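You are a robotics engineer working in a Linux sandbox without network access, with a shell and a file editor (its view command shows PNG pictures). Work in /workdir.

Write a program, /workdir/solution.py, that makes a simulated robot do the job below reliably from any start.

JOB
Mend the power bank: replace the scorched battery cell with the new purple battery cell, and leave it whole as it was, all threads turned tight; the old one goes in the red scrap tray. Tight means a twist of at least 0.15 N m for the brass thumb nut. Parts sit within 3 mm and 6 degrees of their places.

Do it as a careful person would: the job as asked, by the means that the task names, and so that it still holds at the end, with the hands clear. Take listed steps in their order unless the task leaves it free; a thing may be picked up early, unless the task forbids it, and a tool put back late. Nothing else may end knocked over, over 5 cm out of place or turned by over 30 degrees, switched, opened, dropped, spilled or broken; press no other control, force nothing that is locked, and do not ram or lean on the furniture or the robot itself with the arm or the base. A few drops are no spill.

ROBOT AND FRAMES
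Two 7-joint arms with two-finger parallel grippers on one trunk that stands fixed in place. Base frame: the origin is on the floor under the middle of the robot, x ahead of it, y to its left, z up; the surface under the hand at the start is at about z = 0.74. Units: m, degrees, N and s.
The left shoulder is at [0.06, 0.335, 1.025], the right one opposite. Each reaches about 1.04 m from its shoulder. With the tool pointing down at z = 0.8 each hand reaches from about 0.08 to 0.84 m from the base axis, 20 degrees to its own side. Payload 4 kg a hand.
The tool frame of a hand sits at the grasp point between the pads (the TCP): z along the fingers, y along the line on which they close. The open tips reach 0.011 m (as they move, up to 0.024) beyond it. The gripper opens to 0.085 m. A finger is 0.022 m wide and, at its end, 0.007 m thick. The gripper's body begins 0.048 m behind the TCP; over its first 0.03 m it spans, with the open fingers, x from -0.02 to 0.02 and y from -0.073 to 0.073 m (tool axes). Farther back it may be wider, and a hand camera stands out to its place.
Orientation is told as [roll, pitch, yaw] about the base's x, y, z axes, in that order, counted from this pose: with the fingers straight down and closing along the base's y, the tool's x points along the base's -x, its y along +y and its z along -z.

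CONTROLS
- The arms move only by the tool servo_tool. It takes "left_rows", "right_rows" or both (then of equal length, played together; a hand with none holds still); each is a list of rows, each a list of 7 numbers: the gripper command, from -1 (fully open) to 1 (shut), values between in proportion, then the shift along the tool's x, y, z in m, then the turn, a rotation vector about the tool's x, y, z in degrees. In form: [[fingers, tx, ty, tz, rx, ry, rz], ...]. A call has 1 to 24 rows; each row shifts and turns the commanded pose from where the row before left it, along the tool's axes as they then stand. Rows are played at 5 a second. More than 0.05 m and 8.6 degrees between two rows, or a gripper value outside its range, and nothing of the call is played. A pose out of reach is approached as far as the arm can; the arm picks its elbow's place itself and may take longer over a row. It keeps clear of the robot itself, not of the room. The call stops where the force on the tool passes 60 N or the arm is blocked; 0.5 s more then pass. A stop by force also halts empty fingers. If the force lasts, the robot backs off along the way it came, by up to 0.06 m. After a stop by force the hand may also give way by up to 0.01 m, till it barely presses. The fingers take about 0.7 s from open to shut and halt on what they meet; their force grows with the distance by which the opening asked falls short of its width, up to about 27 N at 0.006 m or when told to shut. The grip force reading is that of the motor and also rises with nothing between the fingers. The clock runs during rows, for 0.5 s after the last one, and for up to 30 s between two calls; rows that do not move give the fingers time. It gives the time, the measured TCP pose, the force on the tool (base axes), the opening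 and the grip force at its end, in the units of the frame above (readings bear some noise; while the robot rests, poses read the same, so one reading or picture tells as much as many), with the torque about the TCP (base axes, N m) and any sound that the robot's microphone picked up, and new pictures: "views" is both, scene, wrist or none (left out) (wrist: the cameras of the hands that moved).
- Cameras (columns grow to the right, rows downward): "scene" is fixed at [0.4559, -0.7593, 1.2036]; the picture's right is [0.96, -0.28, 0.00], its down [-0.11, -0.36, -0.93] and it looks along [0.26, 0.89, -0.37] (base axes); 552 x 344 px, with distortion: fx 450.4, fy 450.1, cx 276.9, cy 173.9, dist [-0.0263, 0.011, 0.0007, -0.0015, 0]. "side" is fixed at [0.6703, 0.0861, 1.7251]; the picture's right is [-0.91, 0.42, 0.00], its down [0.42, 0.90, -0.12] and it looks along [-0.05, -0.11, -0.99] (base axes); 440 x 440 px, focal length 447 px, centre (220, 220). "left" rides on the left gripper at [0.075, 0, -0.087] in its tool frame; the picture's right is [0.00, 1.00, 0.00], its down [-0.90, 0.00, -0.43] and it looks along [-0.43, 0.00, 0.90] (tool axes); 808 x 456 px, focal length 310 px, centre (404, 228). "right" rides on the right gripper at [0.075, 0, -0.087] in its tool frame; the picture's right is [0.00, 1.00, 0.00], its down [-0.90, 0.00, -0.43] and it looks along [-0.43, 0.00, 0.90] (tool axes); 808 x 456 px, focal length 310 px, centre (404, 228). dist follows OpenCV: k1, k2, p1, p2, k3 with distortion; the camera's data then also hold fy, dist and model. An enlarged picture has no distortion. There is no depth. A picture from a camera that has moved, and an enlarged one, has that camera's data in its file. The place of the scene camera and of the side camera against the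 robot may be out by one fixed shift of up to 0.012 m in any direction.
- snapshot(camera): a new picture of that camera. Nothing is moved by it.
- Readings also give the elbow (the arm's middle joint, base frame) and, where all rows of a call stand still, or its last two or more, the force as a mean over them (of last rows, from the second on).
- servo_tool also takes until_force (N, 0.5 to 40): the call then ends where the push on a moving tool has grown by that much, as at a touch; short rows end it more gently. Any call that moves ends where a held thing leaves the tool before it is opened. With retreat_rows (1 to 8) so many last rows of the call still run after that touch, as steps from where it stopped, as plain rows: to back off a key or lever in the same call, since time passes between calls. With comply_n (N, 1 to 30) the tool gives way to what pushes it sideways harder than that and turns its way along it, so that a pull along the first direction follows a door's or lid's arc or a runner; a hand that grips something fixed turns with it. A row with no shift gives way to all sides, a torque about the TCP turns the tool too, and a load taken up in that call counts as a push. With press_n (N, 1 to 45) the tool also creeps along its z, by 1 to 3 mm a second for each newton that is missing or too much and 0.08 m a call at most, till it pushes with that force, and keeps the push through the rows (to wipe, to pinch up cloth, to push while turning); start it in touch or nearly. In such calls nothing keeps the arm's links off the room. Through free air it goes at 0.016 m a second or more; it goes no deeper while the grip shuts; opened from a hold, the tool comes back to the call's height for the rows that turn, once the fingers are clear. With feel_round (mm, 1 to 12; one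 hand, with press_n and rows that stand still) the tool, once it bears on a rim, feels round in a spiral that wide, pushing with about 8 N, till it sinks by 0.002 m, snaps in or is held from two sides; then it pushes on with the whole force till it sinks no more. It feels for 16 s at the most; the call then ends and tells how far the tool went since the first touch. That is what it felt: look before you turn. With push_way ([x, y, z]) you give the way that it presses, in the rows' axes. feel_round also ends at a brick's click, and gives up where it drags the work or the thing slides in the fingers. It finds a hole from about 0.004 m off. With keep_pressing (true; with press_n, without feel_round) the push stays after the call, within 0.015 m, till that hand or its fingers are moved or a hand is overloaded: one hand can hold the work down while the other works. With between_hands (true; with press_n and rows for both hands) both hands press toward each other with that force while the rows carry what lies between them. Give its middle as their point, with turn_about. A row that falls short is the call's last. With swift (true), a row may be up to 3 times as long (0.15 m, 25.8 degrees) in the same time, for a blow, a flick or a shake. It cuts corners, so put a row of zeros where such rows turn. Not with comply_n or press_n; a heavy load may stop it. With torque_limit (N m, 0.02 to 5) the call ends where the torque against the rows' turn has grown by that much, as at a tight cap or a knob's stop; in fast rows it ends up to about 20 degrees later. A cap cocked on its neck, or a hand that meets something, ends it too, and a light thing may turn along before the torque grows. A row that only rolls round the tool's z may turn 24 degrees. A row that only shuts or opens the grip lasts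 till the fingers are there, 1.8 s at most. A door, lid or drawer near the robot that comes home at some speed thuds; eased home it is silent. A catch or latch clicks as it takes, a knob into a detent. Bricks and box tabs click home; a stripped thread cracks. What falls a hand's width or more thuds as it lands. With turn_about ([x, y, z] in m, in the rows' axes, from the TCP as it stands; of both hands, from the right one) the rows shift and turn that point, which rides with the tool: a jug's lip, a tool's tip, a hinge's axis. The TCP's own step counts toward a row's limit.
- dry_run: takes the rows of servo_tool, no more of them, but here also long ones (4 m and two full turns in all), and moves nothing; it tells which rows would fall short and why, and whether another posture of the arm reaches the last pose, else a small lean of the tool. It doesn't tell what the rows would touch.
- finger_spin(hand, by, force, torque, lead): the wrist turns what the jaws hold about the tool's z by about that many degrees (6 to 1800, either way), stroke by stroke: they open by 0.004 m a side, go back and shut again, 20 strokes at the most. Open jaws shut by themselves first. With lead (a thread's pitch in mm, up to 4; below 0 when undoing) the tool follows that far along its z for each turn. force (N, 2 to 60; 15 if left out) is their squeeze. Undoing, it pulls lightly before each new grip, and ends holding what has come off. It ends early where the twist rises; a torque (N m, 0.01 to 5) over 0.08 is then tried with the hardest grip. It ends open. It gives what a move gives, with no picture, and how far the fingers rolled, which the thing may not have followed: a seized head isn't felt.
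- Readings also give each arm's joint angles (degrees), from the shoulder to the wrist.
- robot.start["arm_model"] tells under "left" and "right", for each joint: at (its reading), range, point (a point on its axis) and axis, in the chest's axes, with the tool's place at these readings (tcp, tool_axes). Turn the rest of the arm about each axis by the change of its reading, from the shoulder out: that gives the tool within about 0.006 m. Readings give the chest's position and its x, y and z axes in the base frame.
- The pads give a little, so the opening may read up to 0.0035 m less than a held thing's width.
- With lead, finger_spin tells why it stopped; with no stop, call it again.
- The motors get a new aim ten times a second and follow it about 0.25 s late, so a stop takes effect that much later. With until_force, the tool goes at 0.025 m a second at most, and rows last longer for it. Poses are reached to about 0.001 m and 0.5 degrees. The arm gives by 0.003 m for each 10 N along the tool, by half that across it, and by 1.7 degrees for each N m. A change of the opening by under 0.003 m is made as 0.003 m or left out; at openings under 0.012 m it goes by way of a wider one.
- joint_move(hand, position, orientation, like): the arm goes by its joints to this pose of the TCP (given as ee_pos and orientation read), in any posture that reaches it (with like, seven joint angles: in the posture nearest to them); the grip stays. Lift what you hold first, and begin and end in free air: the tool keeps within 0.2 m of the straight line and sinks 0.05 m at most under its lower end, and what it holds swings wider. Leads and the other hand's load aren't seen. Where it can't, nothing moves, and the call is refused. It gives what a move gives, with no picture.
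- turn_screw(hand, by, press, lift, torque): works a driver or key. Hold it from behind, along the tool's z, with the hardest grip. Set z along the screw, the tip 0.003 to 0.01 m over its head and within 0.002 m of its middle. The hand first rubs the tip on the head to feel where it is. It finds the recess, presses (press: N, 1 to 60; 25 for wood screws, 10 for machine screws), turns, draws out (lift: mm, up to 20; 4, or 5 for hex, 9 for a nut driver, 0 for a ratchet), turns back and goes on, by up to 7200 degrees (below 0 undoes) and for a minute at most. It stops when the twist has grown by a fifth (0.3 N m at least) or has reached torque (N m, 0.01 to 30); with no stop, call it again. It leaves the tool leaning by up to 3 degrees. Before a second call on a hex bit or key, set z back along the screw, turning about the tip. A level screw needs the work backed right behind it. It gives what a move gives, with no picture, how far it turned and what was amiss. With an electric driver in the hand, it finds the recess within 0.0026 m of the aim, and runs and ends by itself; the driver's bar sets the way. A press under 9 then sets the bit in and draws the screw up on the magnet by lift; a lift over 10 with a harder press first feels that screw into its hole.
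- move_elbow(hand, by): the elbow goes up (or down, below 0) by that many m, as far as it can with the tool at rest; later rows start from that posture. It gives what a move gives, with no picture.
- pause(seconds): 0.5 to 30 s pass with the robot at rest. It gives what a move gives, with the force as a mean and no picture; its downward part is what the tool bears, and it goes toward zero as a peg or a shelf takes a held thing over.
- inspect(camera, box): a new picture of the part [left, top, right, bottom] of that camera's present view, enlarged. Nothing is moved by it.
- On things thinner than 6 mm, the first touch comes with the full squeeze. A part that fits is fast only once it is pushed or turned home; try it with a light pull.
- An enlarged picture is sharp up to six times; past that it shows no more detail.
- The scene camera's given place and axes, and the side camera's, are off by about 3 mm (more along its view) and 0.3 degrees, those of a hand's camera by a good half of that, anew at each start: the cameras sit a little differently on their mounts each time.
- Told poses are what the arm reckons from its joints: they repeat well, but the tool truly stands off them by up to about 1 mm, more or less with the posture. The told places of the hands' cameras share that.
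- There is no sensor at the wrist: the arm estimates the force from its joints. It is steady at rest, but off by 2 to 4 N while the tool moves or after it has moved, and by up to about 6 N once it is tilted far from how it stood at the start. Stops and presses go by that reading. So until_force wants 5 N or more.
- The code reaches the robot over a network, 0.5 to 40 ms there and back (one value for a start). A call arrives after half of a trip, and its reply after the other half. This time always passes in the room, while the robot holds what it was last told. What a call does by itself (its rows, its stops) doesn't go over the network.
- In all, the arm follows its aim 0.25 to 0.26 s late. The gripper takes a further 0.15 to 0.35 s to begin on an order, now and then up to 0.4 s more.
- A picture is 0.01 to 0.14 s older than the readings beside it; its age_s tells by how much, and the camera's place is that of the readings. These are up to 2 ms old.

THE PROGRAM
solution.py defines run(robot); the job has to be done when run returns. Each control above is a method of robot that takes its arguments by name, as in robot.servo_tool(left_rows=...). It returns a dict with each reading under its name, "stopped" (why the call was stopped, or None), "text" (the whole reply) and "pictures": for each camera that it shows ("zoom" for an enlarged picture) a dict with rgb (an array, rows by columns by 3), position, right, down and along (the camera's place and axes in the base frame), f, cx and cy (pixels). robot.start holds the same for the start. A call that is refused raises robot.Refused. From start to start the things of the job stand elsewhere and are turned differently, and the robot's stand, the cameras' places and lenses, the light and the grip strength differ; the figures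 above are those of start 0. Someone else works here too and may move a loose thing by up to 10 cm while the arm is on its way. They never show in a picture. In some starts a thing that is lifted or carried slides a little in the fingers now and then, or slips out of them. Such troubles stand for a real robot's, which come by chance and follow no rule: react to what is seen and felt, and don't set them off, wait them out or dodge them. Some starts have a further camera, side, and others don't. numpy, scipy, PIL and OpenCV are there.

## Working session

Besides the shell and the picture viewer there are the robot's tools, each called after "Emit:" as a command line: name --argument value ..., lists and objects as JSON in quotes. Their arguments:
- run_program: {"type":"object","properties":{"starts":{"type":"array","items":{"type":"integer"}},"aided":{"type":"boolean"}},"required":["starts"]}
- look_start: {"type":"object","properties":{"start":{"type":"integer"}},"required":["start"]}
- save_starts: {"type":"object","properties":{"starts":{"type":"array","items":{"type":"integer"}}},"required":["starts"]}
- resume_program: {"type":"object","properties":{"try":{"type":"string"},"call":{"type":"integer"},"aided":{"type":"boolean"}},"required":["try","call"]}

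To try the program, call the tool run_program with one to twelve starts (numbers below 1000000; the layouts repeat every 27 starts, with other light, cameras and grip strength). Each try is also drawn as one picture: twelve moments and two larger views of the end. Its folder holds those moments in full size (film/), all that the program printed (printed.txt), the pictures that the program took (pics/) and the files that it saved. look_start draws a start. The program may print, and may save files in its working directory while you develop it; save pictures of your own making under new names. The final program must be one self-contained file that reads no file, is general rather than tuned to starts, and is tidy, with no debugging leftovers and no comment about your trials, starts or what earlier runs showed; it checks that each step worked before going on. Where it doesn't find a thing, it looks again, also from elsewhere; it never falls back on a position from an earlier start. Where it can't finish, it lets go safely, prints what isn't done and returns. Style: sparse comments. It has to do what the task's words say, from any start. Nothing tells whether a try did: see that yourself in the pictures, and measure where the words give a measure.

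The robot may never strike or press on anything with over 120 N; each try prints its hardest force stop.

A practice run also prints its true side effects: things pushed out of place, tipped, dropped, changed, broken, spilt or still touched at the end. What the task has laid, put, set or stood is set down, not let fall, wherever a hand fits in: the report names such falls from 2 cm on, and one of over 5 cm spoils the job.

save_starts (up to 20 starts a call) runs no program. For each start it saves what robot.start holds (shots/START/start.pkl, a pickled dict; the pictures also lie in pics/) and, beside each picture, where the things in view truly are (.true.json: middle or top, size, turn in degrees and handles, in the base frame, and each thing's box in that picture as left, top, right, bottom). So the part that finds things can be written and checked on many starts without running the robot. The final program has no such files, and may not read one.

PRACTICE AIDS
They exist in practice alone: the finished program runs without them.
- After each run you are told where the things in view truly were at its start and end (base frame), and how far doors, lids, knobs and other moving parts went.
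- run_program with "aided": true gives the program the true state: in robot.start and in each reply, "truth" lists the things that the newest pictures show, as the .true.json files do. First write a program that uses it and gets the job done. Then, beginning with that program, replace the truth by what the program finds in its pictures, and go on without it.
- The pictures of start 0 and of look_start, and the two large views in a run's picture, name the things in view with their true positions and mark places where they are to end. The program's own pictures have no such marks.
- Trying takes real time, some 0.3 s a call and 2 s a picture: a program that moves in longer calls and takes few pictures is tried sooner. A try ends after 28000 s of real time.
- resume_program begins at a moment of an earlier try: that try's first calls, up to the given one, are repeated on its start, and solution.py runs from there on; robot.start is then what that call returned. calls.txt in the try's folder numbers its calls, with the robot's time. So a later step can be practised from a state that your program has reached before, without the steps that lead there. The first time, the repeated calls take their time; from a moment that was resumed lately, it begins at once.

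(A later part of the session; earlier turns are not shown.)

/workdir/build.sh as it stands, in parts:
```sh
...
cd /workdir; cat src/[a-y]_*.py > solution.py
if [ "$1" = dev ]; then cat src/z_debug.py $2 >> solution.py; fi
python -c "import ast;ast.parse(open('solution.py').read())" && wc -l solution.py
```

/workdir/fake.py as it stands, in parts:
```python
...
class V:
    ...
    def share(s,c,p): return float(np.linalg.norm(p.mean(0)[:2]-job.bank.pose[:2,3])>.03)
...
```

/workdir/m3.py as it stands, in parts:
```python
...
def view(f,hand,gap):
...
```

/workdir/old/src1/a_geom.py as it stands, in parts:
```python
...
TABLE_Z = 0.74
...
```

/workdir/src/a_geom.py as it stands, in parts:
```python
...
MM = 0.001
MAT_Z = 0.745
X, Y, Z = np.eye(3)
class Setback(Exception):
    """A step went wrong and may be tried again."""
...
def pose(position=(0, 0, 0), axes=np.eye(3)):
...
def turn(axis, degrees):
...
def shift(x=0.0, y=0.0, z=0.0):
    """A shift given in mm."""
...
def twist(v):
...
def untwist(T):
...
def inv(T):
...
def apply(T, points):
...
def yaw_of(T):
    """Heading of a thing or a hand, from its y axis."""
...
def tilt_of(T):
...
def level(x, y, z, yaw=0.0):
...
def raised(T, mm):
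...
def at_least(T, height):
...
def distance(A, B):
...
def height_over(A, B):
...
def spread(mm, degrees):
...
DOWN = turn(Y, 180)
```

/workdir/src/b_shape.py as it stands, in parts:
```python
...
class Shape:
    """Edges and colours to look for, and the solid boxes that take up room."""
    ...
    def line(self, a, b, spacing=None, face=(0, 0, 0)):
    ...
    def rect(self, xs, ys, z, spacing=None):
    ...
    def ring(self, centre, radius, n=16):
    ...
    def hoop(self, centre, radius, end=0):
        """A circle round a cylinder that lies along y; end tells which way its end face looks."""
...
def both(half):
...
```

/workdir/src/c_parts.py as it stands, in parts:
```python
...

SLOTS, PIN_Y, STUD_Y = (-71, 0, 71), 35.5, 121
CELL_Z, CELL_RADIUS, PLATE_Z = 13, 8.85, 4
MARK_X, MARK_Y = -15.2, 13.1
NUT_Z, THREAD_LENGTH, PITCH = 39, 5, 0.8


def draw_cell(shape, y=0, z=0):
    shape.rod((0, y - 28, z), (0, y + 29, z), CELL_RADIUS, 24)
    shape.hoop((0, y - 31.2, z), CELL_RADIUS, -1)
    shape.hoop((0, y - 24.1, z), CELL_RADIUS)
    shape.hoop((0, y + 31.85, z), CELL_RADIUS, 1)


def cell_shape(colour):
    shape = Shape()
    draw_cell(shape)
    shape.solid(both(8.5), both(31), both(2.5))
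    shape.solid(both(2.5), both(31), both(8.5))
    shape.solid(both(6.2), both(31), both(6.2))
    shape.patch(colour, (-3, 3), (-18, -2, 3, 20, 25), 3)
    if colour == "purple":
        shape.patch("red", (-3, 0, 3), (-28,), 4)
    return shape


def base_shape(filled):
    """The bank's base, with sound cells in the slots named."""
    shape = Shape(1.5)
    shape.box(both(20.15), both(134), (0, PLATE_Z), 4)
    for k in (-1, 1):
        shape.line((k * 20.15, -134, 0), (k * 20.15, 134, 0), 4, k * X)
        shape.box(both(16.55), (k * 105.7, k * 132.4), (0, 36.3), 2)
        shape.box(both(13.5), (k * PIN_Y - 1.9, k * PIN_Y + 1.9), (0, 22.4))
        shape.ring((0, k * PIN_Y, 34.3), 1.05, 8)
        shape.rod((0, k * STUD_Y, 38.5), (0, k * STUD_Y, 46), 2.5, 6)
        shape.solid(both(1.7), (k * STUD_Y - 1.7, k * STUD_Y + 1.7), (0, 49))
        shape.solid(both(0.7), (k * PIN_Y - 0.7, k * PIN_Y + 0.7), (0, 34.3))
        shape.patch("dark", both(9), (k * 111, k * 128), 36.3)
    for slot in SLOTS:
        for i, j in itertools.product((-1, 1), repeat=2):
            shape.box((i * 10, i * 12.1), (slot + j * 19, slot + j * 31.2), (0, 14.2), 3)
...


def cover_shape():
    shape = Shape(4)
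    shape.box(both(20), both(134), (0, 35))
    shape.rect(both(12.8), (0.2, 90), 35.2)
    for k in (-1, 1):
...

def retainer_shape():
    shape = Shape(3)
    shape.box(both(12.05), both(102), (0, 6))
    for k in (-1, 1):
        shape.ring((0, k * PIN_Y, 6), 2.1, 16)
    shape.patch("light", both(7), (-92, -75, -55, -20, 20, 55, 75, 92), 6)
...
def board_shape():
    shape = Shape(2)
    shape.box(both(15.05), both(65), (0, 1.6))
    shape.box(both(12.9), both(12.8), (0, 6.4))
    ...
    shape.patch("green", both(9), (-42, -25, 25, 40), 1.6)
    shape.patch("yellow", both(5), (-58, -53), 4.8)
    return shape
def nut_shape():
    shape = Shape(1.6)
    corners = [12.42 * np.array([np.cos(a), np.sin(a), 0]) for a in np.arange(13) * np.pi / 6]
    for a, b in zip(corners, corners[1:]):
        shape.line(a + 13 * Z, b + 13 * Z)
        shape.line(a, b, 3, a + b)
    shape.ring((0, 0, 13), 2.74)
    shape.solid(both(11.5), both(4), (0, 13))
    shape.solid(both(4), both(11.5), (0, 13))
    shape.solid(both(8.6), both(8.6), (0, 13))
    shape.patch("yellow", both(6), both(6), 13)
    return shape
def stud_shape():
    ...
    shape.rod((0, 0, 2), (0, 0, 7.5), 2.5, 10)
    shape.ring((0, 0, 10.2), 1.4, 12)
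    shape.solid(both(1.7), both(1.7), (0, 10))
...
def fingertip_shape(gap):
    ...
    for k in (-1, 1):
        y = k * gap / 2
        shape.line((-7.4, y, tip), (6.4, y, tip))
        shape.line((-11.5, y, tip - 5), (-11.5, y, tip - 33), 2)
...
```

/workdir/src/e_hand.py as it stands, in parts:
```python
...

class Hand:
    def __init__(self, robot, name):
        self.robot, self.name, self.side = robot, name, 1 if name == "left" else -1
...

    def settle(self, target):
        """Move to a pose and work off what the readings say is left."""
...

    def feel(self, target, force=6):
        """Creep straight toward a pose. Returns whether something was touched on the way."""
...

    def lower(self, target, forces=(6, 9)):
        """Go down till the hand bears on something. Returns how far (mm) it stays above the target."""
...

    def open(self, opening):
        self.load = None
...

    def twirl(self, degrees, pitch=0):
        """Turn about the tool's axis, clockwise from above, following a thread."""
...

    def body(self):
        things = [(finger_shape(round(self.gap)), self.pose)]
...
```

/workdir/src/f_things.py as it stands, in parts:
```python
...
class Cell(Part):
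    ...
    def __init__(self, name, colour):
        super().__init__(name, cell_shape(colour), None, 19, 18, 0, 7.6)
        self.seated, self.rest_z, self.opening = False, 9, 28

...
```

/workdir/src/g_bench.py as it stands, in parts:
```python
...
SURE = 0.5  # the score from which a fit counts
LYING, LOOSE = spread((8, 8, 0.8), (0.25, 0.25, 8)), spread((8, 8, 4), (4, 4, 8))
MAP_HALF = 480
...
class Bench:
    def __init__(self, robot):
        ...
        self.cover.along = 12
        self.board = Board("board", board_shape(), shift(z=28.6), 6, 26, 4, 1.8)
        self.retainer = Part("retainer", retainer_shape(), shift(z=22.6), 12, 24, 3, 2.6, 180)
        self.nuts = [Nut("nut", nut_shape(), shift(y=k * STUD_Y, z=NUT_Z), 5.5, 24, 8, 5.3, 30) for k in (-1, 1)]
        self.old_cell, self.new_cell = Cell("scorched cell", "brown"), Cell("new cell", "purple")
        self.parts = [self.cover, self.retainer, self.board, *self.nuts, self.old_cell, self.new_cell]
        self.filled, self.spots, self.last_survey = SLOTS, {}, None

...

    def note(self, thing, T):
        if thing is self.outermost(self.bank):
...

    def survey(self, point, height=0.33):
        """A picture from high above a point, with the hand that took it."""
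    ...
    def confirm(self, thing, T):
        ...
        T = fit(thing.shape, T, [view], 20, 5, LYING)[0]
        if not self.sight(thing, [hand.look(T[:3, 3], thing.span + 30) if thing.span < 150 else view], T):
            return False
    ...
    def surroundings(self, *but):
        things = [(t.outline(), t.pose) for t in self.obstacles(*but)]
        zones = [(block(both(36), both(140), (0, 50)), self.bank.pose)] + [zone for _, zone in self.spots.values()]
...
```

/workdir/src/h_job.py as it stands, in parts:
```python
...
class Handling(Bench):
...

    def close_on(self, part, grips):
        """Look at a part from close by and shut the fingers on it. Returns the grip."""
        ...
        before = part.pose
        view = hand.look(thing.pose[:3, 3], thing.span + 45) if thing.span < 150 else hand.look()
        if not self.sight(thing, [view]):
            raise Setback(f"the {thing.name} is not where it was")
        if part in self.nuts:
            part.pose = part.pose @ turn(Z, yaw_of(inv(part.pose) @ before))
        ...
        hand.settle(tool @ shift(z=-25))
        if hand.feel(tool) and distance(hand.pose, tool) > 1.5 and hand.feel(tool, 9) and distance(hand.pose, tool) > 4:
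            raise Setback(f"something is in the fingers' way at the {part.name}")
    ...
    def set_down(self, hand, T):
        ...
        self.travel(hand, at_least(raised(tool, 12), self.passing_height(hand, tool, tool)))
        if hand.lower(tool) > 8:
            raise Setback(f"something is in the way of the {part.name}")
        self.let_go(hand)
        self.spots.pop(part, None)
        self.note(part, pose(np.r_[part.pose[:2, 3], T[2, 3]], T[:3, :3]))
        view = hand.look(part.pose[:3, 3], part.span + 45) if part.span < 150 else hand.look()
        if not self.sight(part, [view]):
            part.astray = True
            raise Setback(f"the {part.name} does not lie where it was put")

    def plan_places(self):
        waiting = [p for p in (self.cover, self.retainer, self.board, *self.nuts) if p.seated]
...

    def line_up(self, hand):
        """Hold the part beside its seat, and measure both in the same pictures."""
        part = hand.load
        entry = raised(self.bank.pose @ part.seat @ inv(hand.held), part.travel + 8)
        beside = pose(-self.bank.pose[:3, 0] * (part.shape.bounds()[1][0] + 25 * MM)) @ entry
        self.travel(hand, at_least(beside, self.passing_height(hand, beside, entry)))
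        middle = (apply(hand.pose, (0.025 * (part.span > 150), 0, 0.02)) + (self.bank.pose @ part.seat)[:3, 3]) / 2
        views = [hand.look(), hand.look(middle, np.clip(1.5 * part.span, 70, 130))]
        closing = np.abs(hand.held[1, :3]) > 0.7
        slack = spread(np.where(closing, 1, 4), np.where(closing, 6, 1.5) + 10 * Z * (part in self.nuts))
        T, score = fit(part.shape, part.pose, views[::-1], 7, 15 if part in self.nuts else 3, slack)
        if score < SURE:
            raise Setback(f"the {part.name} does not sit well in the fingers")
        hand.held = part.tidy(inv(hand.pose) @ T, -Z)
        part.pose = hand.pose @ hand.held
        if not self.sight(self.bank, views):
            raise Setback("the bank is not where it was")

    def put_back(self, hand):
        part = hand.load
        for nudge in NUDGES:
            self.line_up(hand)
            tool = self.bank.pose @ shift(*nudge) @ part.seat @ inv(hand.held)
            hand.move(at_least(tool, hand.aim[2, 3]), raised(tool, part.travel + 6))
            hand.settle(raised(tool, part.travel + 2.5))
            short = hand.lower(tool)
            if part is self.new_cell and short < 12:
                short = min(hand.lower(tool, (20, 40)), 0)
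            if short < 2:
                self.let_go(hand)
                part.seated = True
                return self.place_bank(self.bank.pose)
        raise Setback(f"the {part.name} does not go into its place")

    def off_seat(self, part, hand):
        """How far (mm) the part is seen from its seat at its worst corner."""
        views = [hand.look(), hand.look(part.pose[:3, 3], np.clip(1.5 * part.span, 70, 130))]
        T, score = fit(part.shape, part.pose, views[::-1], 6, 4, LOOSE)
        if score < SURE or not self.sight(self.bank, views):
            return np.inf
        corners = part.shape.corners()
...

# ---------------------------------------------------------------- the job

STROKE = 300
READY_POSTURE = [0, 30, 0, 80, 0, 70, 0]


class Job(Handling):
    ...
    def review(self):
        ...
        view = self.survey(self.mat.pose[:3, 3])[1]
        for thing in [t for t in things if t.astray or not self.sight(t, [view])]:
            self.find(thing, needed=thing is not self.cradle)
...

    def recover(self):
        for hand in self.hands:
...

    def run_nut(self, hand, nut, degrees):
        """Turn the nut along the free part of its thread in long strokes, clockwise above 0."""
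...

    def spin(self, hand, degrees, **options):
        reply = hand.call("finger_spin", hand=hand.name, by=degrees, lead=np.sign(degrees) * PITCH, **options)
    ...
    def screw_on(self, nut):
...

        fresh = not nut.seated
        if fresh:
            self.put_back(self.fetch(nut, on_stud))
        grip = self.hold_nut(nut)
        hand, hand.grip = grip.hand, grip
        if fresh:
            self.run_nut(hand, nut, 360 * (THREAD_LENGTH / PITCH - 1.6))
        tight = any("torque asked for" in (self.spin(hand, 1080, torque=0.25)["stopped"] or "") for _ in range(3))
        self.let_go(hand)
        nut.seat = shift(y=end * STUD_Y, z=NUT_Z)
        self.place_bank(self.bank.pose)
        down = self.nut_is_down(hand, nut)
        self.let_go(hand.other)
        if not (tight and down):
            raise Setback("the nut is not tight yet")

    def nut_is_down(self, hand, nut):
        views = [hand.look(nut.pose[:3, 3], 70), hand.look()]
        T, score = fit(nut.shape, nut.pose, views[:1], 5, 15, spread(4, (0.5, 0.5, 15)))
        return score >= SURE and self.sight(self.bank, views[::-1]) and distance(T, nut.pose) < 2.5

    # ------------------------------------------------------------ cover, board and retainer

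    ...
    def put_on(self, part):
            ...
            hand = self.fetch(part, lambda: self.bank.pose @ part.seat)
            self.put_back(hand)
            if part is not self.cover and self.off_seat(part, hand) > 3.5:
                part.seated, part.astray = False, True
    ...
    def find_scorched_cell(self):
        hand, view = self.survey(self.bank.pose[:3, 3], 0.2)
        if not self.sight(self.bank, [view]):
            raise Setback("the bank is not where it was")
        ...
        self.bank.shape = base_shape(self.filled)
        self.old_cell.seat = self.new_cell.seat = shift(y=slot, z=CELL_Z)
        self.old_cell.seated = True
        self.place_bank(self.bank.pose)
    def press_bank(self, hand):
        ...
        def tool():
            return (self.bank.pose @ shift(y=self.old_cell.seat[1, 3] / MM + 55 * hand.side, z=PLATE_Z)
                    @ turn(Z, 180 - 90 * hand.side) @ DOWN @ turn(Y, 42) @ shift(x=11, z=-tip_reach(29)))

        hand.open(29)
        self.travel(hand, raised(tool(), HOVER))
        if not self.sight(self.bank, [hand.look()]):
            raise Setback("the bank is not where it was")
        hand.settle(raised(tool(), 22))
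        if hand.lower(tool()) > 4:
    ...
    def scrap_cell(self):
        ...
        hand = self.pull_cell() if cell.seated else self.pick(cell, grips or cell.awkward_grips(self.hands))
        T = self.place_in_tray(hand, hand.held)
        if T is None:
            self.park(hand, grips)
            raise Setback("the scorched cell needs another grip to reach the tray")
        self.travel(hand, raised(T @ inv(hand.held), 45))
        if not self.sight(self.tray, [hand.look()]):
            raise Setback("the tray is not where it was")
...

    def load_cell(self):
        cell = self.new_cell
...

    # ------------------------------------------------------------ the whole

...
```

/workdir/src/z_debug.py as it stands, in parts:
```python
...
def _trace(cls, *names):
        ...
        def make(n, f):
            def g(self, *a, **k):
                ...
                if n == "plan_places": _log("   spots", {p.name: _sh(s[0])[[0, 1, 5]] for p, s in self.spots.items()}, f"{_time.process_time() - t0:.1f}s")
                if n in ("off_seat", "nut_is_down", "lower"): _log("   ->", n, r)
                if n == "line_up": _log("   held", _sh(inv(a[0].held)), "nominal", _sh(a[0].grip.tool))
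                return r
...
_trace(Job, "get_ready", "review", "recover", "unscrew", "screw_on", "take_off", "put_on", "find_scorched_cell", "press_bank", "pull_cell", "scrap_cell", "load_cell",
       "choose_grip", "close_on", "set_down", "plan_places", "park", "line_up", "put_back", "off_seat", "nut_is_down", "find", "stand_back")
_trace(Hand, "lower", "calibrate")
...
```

```bash
cd /workdir && python - <<'E'
import re
def sub(f,a,b,n=1):
    s=open(f).read(); assert a in s,(f,a); open(f,'w').write(s.replace(a,b) if n==0 else s.replace(a,b,n))
def between(f,a,b,new):
    s=open(f).read(); i=s.index(a); j=s.index(b,i) if b else len(s); open(f,'w').write(s[:i]+new+s[j:])
c='src/c_parts.py'
between(c,'SLOTS, PIN_Y','def cover_shape','''SLOTS, PIN_Y, STUD_Y = (-71, 0, 71), 35.5, 121
CELL_Z, CELL_RADIUS, PLATE_Z, DIVIDER_Z = 13.25, 9.3, 4, 22.75
MARK_X, MARK_Y, MARK_Z = -14.5, 13.07, 4.45
NUT_Z, THREAD_LENGTH, PITCH = 39, 5, 0.8


def cell_shape(colour):
    shape = Shape()
    shape.rod((0, -30, 0), (0, 29, 0), CELL_RADIUS, 26)
    shape.hoop((0, -32.8, 0), 3.42, -1)
    shape.hoop((0, -31.9, 0), 8.6, -1)
    shape.hoop((0, -24.35, 0), CELL_RADIUS)
    shape.hoop((0, 31.9, 0), 9.2, 1)
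    shape.solid(both(8.9), both(31), both(2.2))
    shape.solid(both(2.2), both(31), both(8.9))
    shape.solid(both(6.4), both(31), both(6.4))
    shape.patch(colour, (-3, 3), (-18, -2, 3, 20, 25), 3)
    if colour == "purple":
        shape.patch("red", (-3, 0, 3), (-28,), 4)
    return shape


def base_shape(filled):
    """The bank's base, with sound cells in the slots named."""
    shape = Shape(1.5)
    shape.box(both(20.07), both(134), (0, PLATE_Z - 0.8), 4)
    for k in (-1, 1):
        shape.box(both(16.87), (k * 105.15, k * 133.8), (0, 35.4), 2)
        shape.box(both(12.93), (k * PIN_Y - 1.9, k * PIN_Y + 1.9), (0, DIVIDER_Z))
        shape.ring((0, k * PIN_Y, 33.75), 0.88, 8)
        shape.rod((0, k * STUD_Y, 38.5), (0, k * STUD_Y, 46), 2.5, 6)
        shape.solid(both(1.7), (k * STUD_Y - 1.7, k * STUD_Y + 1.7), (0, 49))
        shape.solid(both(0.7), (k * PIN_Y - 0.7, k * PIN_Y + 0.7), (0, 33.75))
        shape.patch("dark", both(9), (k * 111, k * 128), 35.4)
    for slot in SLOTS:
        for i, j in itertools.product((-1, 1), repeat=2):
            shape.box((i * 9.33, i * 11.32), (slot + j * 19.1, slot + j * 31.33), (0, 15.6), 3)
            corner = np.array([MARK_X + i * 0.9, slot - MARK_Y + j * 0.9, MARK_Z])
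            shape.line(corner, corner + 2.3 * i * X)
            shape.line(corner, corner + 2.3 * j * Y)
        shape.rect((MARK_X - 0.9, MARK_X + 0.9), (slot + MARK_Y - 3.2, slot + MARK_Y + 3.2), MARK_Z)
        if slot in filled:
            shape.rod((0, slot - 28, CELL_Z), (0, slot + 29, CELL_Z), CELL_RADIUS + 0.1, 24)
            for y, end in ((-31.35, -1), (-24.2, 0), (31.95, 1)):
                shape.hoop((0, slot + y, CELL_Z), CELL_RADIUS + 0.1, end)
            shape.solid(both(8.8), (slot - 31, slot + 31), (0, CELL_Z + 2))
            shape.solid(both(6.4), (slot - 31, slot + 31), (0, CELL_Z + 6.4))
    return shape


''')
sub(c,"shape.box(both(20), both(134), (0, 35))\n    shape.rect(both(12.8), (0.2, 90), 35.2)","shape.box(both(20.1), both(134), (0, 35))\n    shape.rect(both(12.8), (0.15, 89.6), 35.6)")
sub(c,"shape.box(both(12.05), both(102), (0, 6))","shape.box(both(12.1), both(102), (0, 6))")
sub(c,"6), 2.1, 16)","6), 2.42, 16)")
between(c,"    shape.box(both(15.05)","    for k in","""    shape.box(both(15.1), both(65), (0, 1.6))
    shape.box(both(13.05), both(12.95), (0, 6.6))
    shape.box(both(10.4), (-62.2, -47.9), (0, 5.85))
""")
sub(c,'(-58, -53), 4.8)','(-58, -53), 5.85)')
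sub(c,"12.42 * np.array","12.62 * np.array")
sub(c,"shape.line(a, b, 3, a + b)","shape.line(a + 4.1 * Z, b + 4.1 * Z, 3, a + b)")
between(c,"    shape.solid(both(11.5), both(4)","    shape.patch(\"yellow\", both(6)","""    shape.solid(both(11.7), both(4), (4.1, 13))
    shape.solid(both(4), both(11.7), (4.1, 13))
    shape.solid(both(8.7), both(8.7), (4.1, 13))
    shape.solid(both(5), both(5), (0, 13))
""")
sub(c,"shape.ring((0, 0, 10.2), 1.4, 12)","shape.ring((0, 0, 10), 1.55, 16)")
sub(c,"        y = k * gap / 2\n","        y = k * (gap / 2 + 0.5)\n")

e='src/e_hand.py'
between(e,"    def settle(","    def feel(",'''    def settle(self, target, degrees=0.4):
        """Move to a pose and work off the steady part of what the readings say is left."""
        self.move(target)
        for gain in (0.8, 0.5, 0.35):
            error = np.clip(untwist(inv(self.pose) @ target), -spread(8, 3), spread(8, 3))
            error[3:] *= np.degrees(np.abs(error[3:])) > (0.4, 0.4, degrees)
            if np.linalg.norm(error[:2]) < 0.4 * MM and not error[3:].any():
                break
            self.play([self.aim @ twist(gain * error)] * 2)
            self.aim = target
        if distance(self.pose, target) > 4:
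            raise Setback(f"the {self.name} hand does not reach its place")

''')
between(e,"    def lower(","    def open(",'''    def lower(self, target, force=6):
        """Go down till the hand bears on something. Returns how far (mm) it stays above the target."""
        self.feel(raised(target, -2 - 0.6 * force), force)
        return height_over(self.pose, target)

''')
between(e,"    def twirl(","    def body(",'''    def twirl(self, degrees, pitch=0, **options):
        """Turn about the tool's axis, clockwise from above, following a thread. Returns whether it ran freely."""
        n = int(np.ceil(abs(degrees) / 16))
        return self.play([self.aim @ shift(z=pitch * a / 360) @ turn(Z, a) for a in np.linspace(0, degrees, n + 1)[1:]],
                         **options)

''')
sub(e,'''class Hand:
''','''def tips_on(T, yaw, lean, gap):
    """The tool pose that sets the lowest edge of the fingertips on a point."""
    edge = np.sign(lean) * (7 + 4 * np.sin(np.radians(abs(lean))))
    return T @ turn(Z, yaw) @ DOWN @ turn(Y, lean) @ shift(x=edge, z=-tip_reach(gap))


class Hand:
''')
f='src/f_things.py'
sub(f,"None, 19, 18, 0, 7.6)","None, 19, 18.4, 0, 7.6)")
sub(f,"False, 9, 28","False, CELL_RADIUS, 28")

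g='src/g_bench.py'
sub(g,"spread((8, 8, 0.8), (0.25, 0.25, 8))","spread((8, 8, 2.5), (0.3, 0.3, 8))")
sub(g,"shift(z=28.6), 6,","shift(z=DIVIDER_Z + 6), 5,")
sub(g,"shift(z=22.6), 12,","shift(z=DIVIDER_Z), 11,")
sub(g,"5.5, 24, 8, 5.3, 30)","5.5, 24.4, 8.5, 5.5, 30)")
sub(g,"self.filled, self.spots, self.last_survey = SLOTS, {}, None","self.filled, self.spots, self.blocked, self.last_survey = SLOTS, {}, [], None")
between(g,"    def note(","    def survey(",'''    def rested(self, thing, T):
        """A seen pose, set exactly on what bears the thing where that is plain."""
        on_mat = self.mat.pose is None or (np.abs((inv(self.mat.pose) @ T)[:2, 3]) < (0.127, 0.262)).all()
        z = thing.pose[2, 3] if thing.seated else (MAT_Z if on_mat else TABLE_Z) + thing.rest_z * MM
        if thing in (self.mat, self.bank) or (abs(T[2, 3] - z) < 3 * MM and tilt_of(T) < 3):
            return level(*T[:2, 3], z, yaw_of(T))
        return T

    def note(self, thing, T):
        if thing is self.outermost(self.bank):
            self.place_bank(self.rested(self.bank, T if thing is self.bank else T @ inv(thing.seat)))
        else:
            thing.pose = self.rested(thing, thing.tidy(T))
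        thing.astray = False

    def sight(self, thing, views, guess=None):
        """Look for a thing close to where it is thought to be. Returns its pose as the camera has it, or None."""
        shown = self.outermost(thing)
        guess = shown.pose if guess is None else guess
        loose = isinstance(shown, Cell) or shown.astray or tilt_of(guess) > 2
        T, score = fit(shown.shape, guess, views, 9, 15 if shown.span < 80 else 4, LOOSE if loose else LYING,
                       others=self.in_the_way(shown, guess))
        if score < SURE:
            return None
        self.note(shown, T)
        return T if shown is thing else T @ inv(shown.seat)

    def expect(self, thing, views):
        T = self.sight(thing, views)
        if T is None:
            raise Setback(f"the {thing.name} is not where it was")
        return T

''')
sub(g,"if not self.sight(thing, [hand.look(T[:3, 3], thing.span + 30) if thing.span < 150 else view], T):","if self.sight(thing, [hand.look(T[:3, 3], thing.span + 30) if thing.span < 150 else view], T) is None:")
sub(g,"things = [(t.outline(), t.pose) for t in self.obstacles(*but)]","things = [(t.outline(), t.pose) for t in self.obstacles(*but)] + self.blocked")
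sub('src/a_geom.py',"MAT_Z = 0.745","MAT_Z, TABLE_Z = 0.745, 0.74")

h='src/h_job.py'
between(h,"        view = hand.look(thing.pose[:3, 3]","        if part in self.nuts:","""        self.expect(thing, [self.close_view(hand, thing)])
""")
sub(h,"    def close_on(",'''    def close_view(self, hand, thing):
        return hand.look(thing.pose[:3, 3], thing.span + 45) if thing.span < 150 else hand.look()

    def close_on(''')
sub(h,"if hand.feel(tool) and distance(hand.pose, tool) > 1.5 and hand.feel(tool, 9) and distance(hand.pose, tool) > 4:","if hand.feel(tool) and distance(hand.pose, tool) > 3.5:")
between(h,"        if hand.lower(tool) > 8:","    def plan_places",'''        if hand.lower(tool) > 8:
            self.blocked.append((part.outline(), T))
            raise Setback(f"something is in the way of the {part.name}")
        self.let_go(hand)
        self.spots.pop(part, None)
        part.pose = pose(np.r_[part.pose[:2, 3], T[2, 3]], T[:3, :3])
        if self.sight(part, [self.close_view(hand, part)]) is None:
            part.astray = True
            raise Setback(f"the {part.name} does not lie where it was put")

''')
between(h,"    def line_up(","# ---------------------------------------------------------------- the job",'''    def line_up(self, hand):
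        """Hold the part beside its seat and measure both in the same pictures. Returns the tool's pose at the seat."""
        part = hand.load
        entry = raised(self.bank.pose @ part.seat @ inv(hand.held), part.travel + 8)
        beside = pose(-self.bank.pose[:3, 0] * (part.shape.bounds()[1][0] + 27 * MM)) @ entry
        self.travel(hand, at_least(beside, self.passing_height(hand, beside, entry)))
        middle = (apply(hand.pose, (0.025 * (part.span > 150), 0, 0.02)) + (self.bank.pose @ part.seat)[:3, 3]) / 2
        views = [hand.look(), hand.look(middle, np.clip(1.5 * part.span, 70, 130))]
        closing = np.abs(hand.held[1, :3]) > 0.7
        slack = spread(np.where(closing, 1.5, 4), np.where(closing, 6, 1.5) + 10 * Z * (part in self.nuts))
        T, score = fit(part.shape, part.pose, views[::-1], 7, 15 if part in self.nuts else 3, slack)
        if score < SURE:
            raise Setback(f"the {part.name} does not sit well in the fingers")
        part.pose = T
        bank = self.expect(self.bank, views)
        hand.held = part.tidy(inv(hand.pose) @ self.bank.pose @ inv(bank) @ T, -Z)
        play = self.stud_offset(part, bank, views[1]) if part in self.nuts else np.eye(4)
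        return self.bank.pose @ play @ part.seat @ inv(hand.held)

    def stud_offset(self, nut, bank, view):
        """The cover has play on the studs, so the stud itself is looked for."""
        foot = bank @ shift(y=nut.seat[1, 3] / MM, z=NUT_Z)
        T, score = fit(stud_shape(), foot, [view], 2.5, 0, spread((1.5, 1.5, 0.01), 0.01))
        return pose((inv(foot) @ T)[:3, 3]) if score >= SURE and distance(T, foot) < 2.5 else np.eye(4)

    def bring_home(self, hand, resting=0):
        """Lower the held part into its place, till it rests that high (mm) over its seat. Returns the tool's pose there."""
        part = hand.load
        for nudge in NUDGES:
            tool = pose(self.bank.pose[:3, :2] @ nudge * MM) @ self.line_up(hand)
            hand.move(at_least(tool, hand.aim[2, 3]), raised(tool, part.travel + 6))
            hand.settle(raised(tool, part.travel + 2.5), 0.2 if part is self.cover else 0.4)
            if hand.lower(raised(tool, resting)) < 2.2:
                return tool
        raise Setback(f"the {part.name} does not go into its place")

    def leave_seated(self, hand):
        part = hand.load
        self.let_go(hand)
        part.seated = True
        self.place_bank(self.bank.pose)

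    def off_seat(self, part, hand):
        """How far (mm) the part is seen from its seat at its worst corner."""
        views = [hand.look(), hand.look(part.pose[:3, 3], np.clip(1.5 * part.span, 70, 130))]
        is_nut = part in self.nuts
        T, score = fit(part.shape, part.pose, views[::-1], 6, 15 if is_nut else 4, LYING if is_nut else LOOSE)
        bank = self.sight(self.bank, views)
        if score < SURE or bank is None:
            return np.inf
        corners = np.zeros((1, 3)) if is_nut else part.shape.corners()
        return np.linalg.norm(apply(part.tidy(T), corners) - apply(bank @ part.seat, corners), axis=1).max() / MM


''')
between(h,"        for thing in [t for t in things if t.astray","    def recover",'''        for thing in sorted(things, key=lambda t: not t.astray):
            if thing.astray or self.sight(thing, [view]) is None:
                self.find(thing, needed=thing is not self.cradle)
        self.spots, self.blocked = {}, []

''')
between(h,"    def run_nut(","    def spin(",'''    def run_nut(self, hand, nut, degrees, **options):
        """Turn the nut along the free part of its thread in long strokes, clockwise above 0."""
        way, left = np.sign(degrees), abs(degrees)
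        while left > 1:
            stroke = min(left, STROKE / 2 + way * (hand.yaw() - hand.easy_yaw))
            left = left - stroke if hand.twirl(way * stroke, PITCH, **options) else 0
            hand.open(nut.opening)
            hand.twirl(-way * (min(STROKE / 2, left) - way * (hand.yaw() - hand.easy_yaw)))
            hand.shut()

''')
between(h,"        fresh = not nut.seated","    # ------------------------------------------------------------ cover, board",'''        fresh = not nut.seated
        if fresh:
            hand = self.fetch(nut, on_stud)
            self.bring_home(hand)
            self.leave_seated(hand)
        grip = self.hold_nut(nut)
        hand, hand.grip = grip.hand, grip
        if fresh:
            self.run_nut(hand, nut, 360 * (THREAD_LENGTH / PITCH - 1.4), torque_limit=0.15)
        tight = any("torque asked for" in (self.spin(hand, 1080, torque=0.25)["stopped"] or "") for _ in range(3))
        self.let_go(hand)
        nut.seat = shift(y=end * STUD_Y, z=NUT_Z)
        self.place_bank(self.bank.pose)
        down = self.off_seat(nut, hand) < 2.8
        self.let_go(hand.other)
        if not (tight and down):
            nut.astray = True
            raise Setback("the nut is not tight yet")

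''')
sub(h,"            self.put_back(hand)\n            if part is not self.cover","            self.bring_home(hand)\n            self.leave_seated(hand)\n            if part is not self.cover")
between(h,"        if not self.sight(self.bank, [view]):","        wrapper","        self.expect(self.bank, [view])\n")
sub(h,"self.old_cell.seat = self.new_cell.seat = shift(y=slot, z=CELL_Z)\n",'''marks = [np.array([(MARK_X, slot + k * MARK_Y + y, MARK_Z) for y in (-1.5, 0, 1.5)]) * MM for k in (-1, 1)]
        red = [view.share("red", apply(self.bank.pose, mark)) for mark in marks]
        self.old_cell.seat = shift(y=slot, z=CELL_Z)
        self.new_cell.seat = self.old_cell.seat @ turn(Z, 180 * (red[1] > red[0] + 0.5))
''')
between(h,"            return (self.bank.pose @ shift(y=self.old_cell","        hand.open(29)",'''            rim = self.bank.pose @ shift(y=self.old_cell.seat[1, 3] / MM + 55 * hand.side, z=PLATE_Z)
            return tips_on(rim, 180 - 90 * hand.side, 42, 29)

''')
between(h,"        if not self.sight(self.bank, [hand.look()]):","        hand.settle(raised(tool(), 22))","        self.expect(self.bank, [hand.look()])\n")
between(h,"        if not self.sight(self.tray, [hand.look()]):","        T = self.place_in_tray(hand, hand.held)\n        if T is None:\n            raise","        self.expect(self.tray, [hand.look()])\n")
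between(h,"    def load_cell(","    # ------------------------------------------------------------ the whole",'''    def press_cell(self, hand, tool):
        """Press the cell into its clips with the shut fingertips. Returns whether it is felt to be down."""
        yaw, lean = attitude(tool)[0] - yaw_of(self.bank.pose), np.degrees(np.arcsin(tool[2, 0]))
        top = tips_on(self.bank.pose @ shift(y=self.new_cell.seat[1, 3] / MM, z=CELL_Z + CELL_RADIUS), yaw, lean, 0)
        hand.move(raised(top, 20))
        hand.shut()
        down = any(hand.lower(top, force) < 2.2 for force in (25, 40))
        hand.rise(HOVER - 10)
        hand.open(self.new_cell.opening)
        return down

    def load_cell(self):
        cell = self.new_cell
        if not cell.seated:
            hand = self.fetch(cell, lambda: self.bank.pose @ cell.seat)
            tool = self.bring_home(hand, ON_CLIPS)
            hand.lower(tool, 14)
            self.leave_seated(hand)
            if not self.press_cell(hand, tool) or self.off_seat(cell, hand) > 3.5:
                cell.seated, cell.astray = False, True
                raise Setback("the new cell does not sit right")

''')
sub(h,"STROKE = 300\n","STROKE = 300\nON_CLIPS = 7\n")
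z='src/z_debug.py'
sub(z,'"put_back", "off_seat", "nut_is_down"','"bring_home", "off_seat", "press_cell", "stud_offset"')
sub(z,'if n in ("off_seat", "nut_is_down", "lower"): _log("   ->", n, r)','if n in ("off_seat", "press_cell", "lower"): _log("   ->", n, np.round(r, 2))\n                if n == "stud_offset": _log("   ->", n, _sh(r)[:2])')
sub(z,'"nominal", _sh(a[0].grip.tool))','"nominal", _sh(a[0].grip.tool), "tool", _sh(r))')
E
grep -n "twirl\|self.sight" src/h_job.py
```

```text
78:        if self.sight(part, [self.close_view(hand, part)]) is None:
158:        bank = self.sight(self.bank, views)
192:            if thing.astray or self.sight(thing, [view]) is None:
222:            left = left - stroke if hand.twirl(way * stroke, PITCH, **options) else 0
224:            hand.twirl(-way * (min(STROKE / 2, left) - way * (hand.yaw() - hand.easy_yaw)))
```

```bash
cd /workdir && ls && wc -l src/*.py && cat build.sh
```

```text
bb.py
build.sh
dev.py
dev_old.py
e1.py
e2.py
e3.py
fake.py
lg.sh
lib0.py
lib1.py
m1.py
m2.py
m3.py
m4.py
m5.py
m6.py
m7.py
m8.py
m9.py
mont.py
mounts.pkl
old
pics
runs
rv.py
shots
solution.py
src
start0
stop1.py
summ.py
t1.py
v1.py
v2.py
  101 src/a_geom.py
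  109 src/b_shape.py
  172 src/c_parts.py
  192 src/d_view.py
  187 src/e_hand.py
  100 src/f_things.py
  257 src/g_bench.py
  452 src/h_job.py
   94 src/z_debug.py
 1664 total
#!/bin/bash
# build.sh [dev [extra.py]]
cd /workdir; cat src/[a-y]_*.py > solution.py
if [ "$1" = dev ]; then cat src/z_debug.py $2 >> solution.py; fi
python -c "import ast;ast.parse(open('solution.py').read())" && wc -l solution.py
```

```bash
cd /workdir && cat src/a_geom.py src/b_*.py
```

```text
"""Swap the scorched cell of the power bank for the new one and close the bank again.

Every thing is found in the hand cameras by fitting its edges. Shapes are given in mm in the
thing's own frame: x across, y along (the cells' plus ends point to -y), z up.
"""
import collections
import functools
import itertools

import cv2
import numpy as np
from scipy.spatial.transform import Rotation

MM = 0.001
MAT_Z, TABLE_Z = 0.745, 0.74
X, Y, Z = np.eye(3)


class Setback(Exception):
    """A step went wrong and may be tried again."""


class Failed(Exception):
    """The job cannot go on."""


# ---------------------------------------------------------------- poses

def pose(position=(0, 0, 0), axes=np.eye(3)):
    T = np.eye(4)
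    T[:3, :3], T[:3, 3] = axes, position
    return T


def turn(axis, degrees):
    return pose(axes=Rotation.from_rotvec(np.radians(degrees) * np.asarray(axis, float)).as_matrix())


def shift(x=0.0, y=0.0, z=0.0):
    """A shift given in mm."""
    return pose(np.array([x, y, z], float) * MM)


def twist(v):
    return pose(v[:3], Rotation.from_rotvec(v[3:]).as_matrix())


def untwist(T):
    return np.r_[T[:3, 3], Rotation.from_matrix(T[:3, :3]).as_rotvec()]


def inv(T):
    return pose(-T[:3, :3].T @ T[:3, 3], T[:3, :3].T)


def apply(T, points):
    return np.asarray(points) @ T[:3, :3].T + T[:3, 3]


def wrap(degrees):
    return (degrees + 180) % 360 - 180


def yaw_of(T):
    """Heading of a thing or a hand, from its y axis."""
    return np.degrees(np.arctan2(-T[0, 1], T[1, 1]))


def tilt_of(T):
    return np.degrees(np.arccos(np.clip(T[2, 2], -1, 1)))


def level(x, y, z, yaw=0.0):
    return pose((x, y, z)) @ turn(Z, yaw)


def levelled(T):
    return level(*T[:3, 3], yaw_of(T))


def raised(T, mm):
    return shift(z=mm) @ T


def at_least(T, height):
    return raised(T, max(0, height - T[2, 3]) / MM)


def distance(A, B):
    return np.linalg.norm(A[:3, 3] - B[:3, 3]) / MM


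def height_over(A, B):
    return (A[2, 3] - B[2, 3]) / MM


def spread(mm, degrees):
    return np.r_[np.broadcast_to(mm, 3) * MM, np.radians(np.broadcast_to(degrees, 3))]


DOWN = turn(Y, 180)


# ---------------------------------------------------------------- shapes

class Shape:
    """Edges and colours to look for, and the solid boxes that take up room."""

    def __init__(self, spacing=2.5):
        self.spacing = spacing
        self.marks = np.zeros((0, 4, 3))  # point, tangent, normals of the two faces that meet there
        self.solids = np.zeros((0, 2, 3))
        self.rods, self.patches = [], []

    def _add(self, points, tangents, face=(0, 0, 0), other_face=None):
        columns = np.broadcast_arrays(points * MM, tangents, face, face if other_face is None else other_face)
        self.marks = np.vstack([self.marks, np.stack(columns, 1)])

    def line(self, a, b, spacing=None, face=(0, 0, 0)):
        a, b = np.array(a, float), np.array(b, float)
        length = np.linalg.norm(b - a)
        n = max(2, int(length / (spacing or self.spacing)))
        self._add(a + np.outer((np.arange(n) + 1) / (n + 1), b - a), (b - a) / length, face)

    def rect(self, xs, ys, z, spacing=None):
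        for x in xs:
            self.line((x, ys[0], z), (x, ys[1], z), spacing)
        for y in ys:
            self.line((xs[0], y, z), (xs[1], y, z), min(spacing or self.spacing, 1.5))

    def ring(self, centre, radius, n=16):
        t = np.arange(n)[:, None] * 2 * np.pi / n
        self._add(centre + radius * (np.cos(t) * X + np.sin(t) * Y), np.cos(t) * Y - np.sin(t) * X)

    def hoop(self, centre, radius, end=0):
        """A circle round a cylinder that lies along y; end tells which way its end face looks."""
        t = np.arange(28)[:, None] * np.pi / 14
        out = np.cos(t) * X + np.sin(t) * Z
        self._add(centre + radius * out, np.cos(t) * Z - np.sin(t) * X, out, end * Y if end else out)

    def rod(self, a, b, radius, n):
        """A cylinder, whose outline depends on the eye."""
        self.rods.append((np.linspace(a, b, n) * MM, radius * MM))

    def solid(self, xs, ys, zs):
        self.solids = np.vstack([self.solids, np.sort([xs, ys, zs]).T[None] * MM])

    def box(self, xs, ys, zs, spacing=None):
        self.solid(xs, ys, zs)
        self.rect(xs, ys, zs[1], spacing)

    def patch(self, colour, xs, ys, z):
        self.patches.append((colour, np.array([(x, y, z) for x in xs for y in ys]) * MM))

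    def bounds(self):
        return self.solids[:, 0].min(0), self.solids[:, 1].max(0)

    def corners(self):
        return np.array(list(itertools.product(*zip(*self.bounds()))))

    def edges(self, eye):
        ray = eye - self.marks[:, 0]
        facing = np.einsum("nfk,nk->nf", self.marks[:, 2:], ray).max(1) >= 0
        points, tangents = [self.marks[facing, 0]], [self.marks[facing, 1]]
        for axis, radius in self.rods:
            t = (axis[-1] - axis[0]) / np.linalg.norm(axis[-1] - axis[0])
            out = eye - axis[0]
            out -= (out @ t) * t
            c = min(radius / np.linalg.norm(out), 1)
            out /= np.linalg.norm(out)
            for side in (-1, 1):
                points.append(axis + radius * (c * out + side * np.sqrt(1 - c * c) * np.cross(t, out)))
                tangents.append(np.tile(t, (len(axis), 1)))
        return np.vstack(points), np.vstack(tangents)

    def hides(self, points, eye, margin):
        ray = (eye - points)[:, None]
        ray = np.where(np.abs(ray) < 1e-9, 1e-9, ray)
        t0 = (self.solids[:, 0] - margin - points[:, None]) / ray
        t1 = (self.solids[:, 1] + margin - points[:, None]) / ray
        enter, leave = np.minimum(t0, t1).max(2), np.maximum(t0, t1).min(2)
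        return ((enter < leave) & (leave > 0) & (enter < 1)).any(1)

    def skin(self, spacing=9 * MM):
        """Points along the edges of the solids."""
        points = []
        for low, high in self.solids:
            for k in range(3):
                ticks = [(a, b) for a, b in zip(low, high)]
                ticks[k] = np.linspace(low[k], high[k], 2 + int((high[k] - low[k]) / spacing))
                points += itertools.product(*ticks)
        return np.unique(np.array(points), axis=0)

    def gap_to(self, points):
        """Signed distance of points (own frame) from the solids."""
        gaps = np.full(points.shape[:-1], 1.0)
        for low, high in self.solids:
            d = np.maximum(low - points, points - high)
            gaps = np.minimum(gaps, np.linalg.norm(np.maximum(d, 0), axis=-1) + np.minimum(d.max(-1), 0))
        return gaps


def block(xs, ys, zs):
    shape = Shape()
    shape.solid(xs, ys, zs)
    return shape


def both(half):
    return -half, half
```

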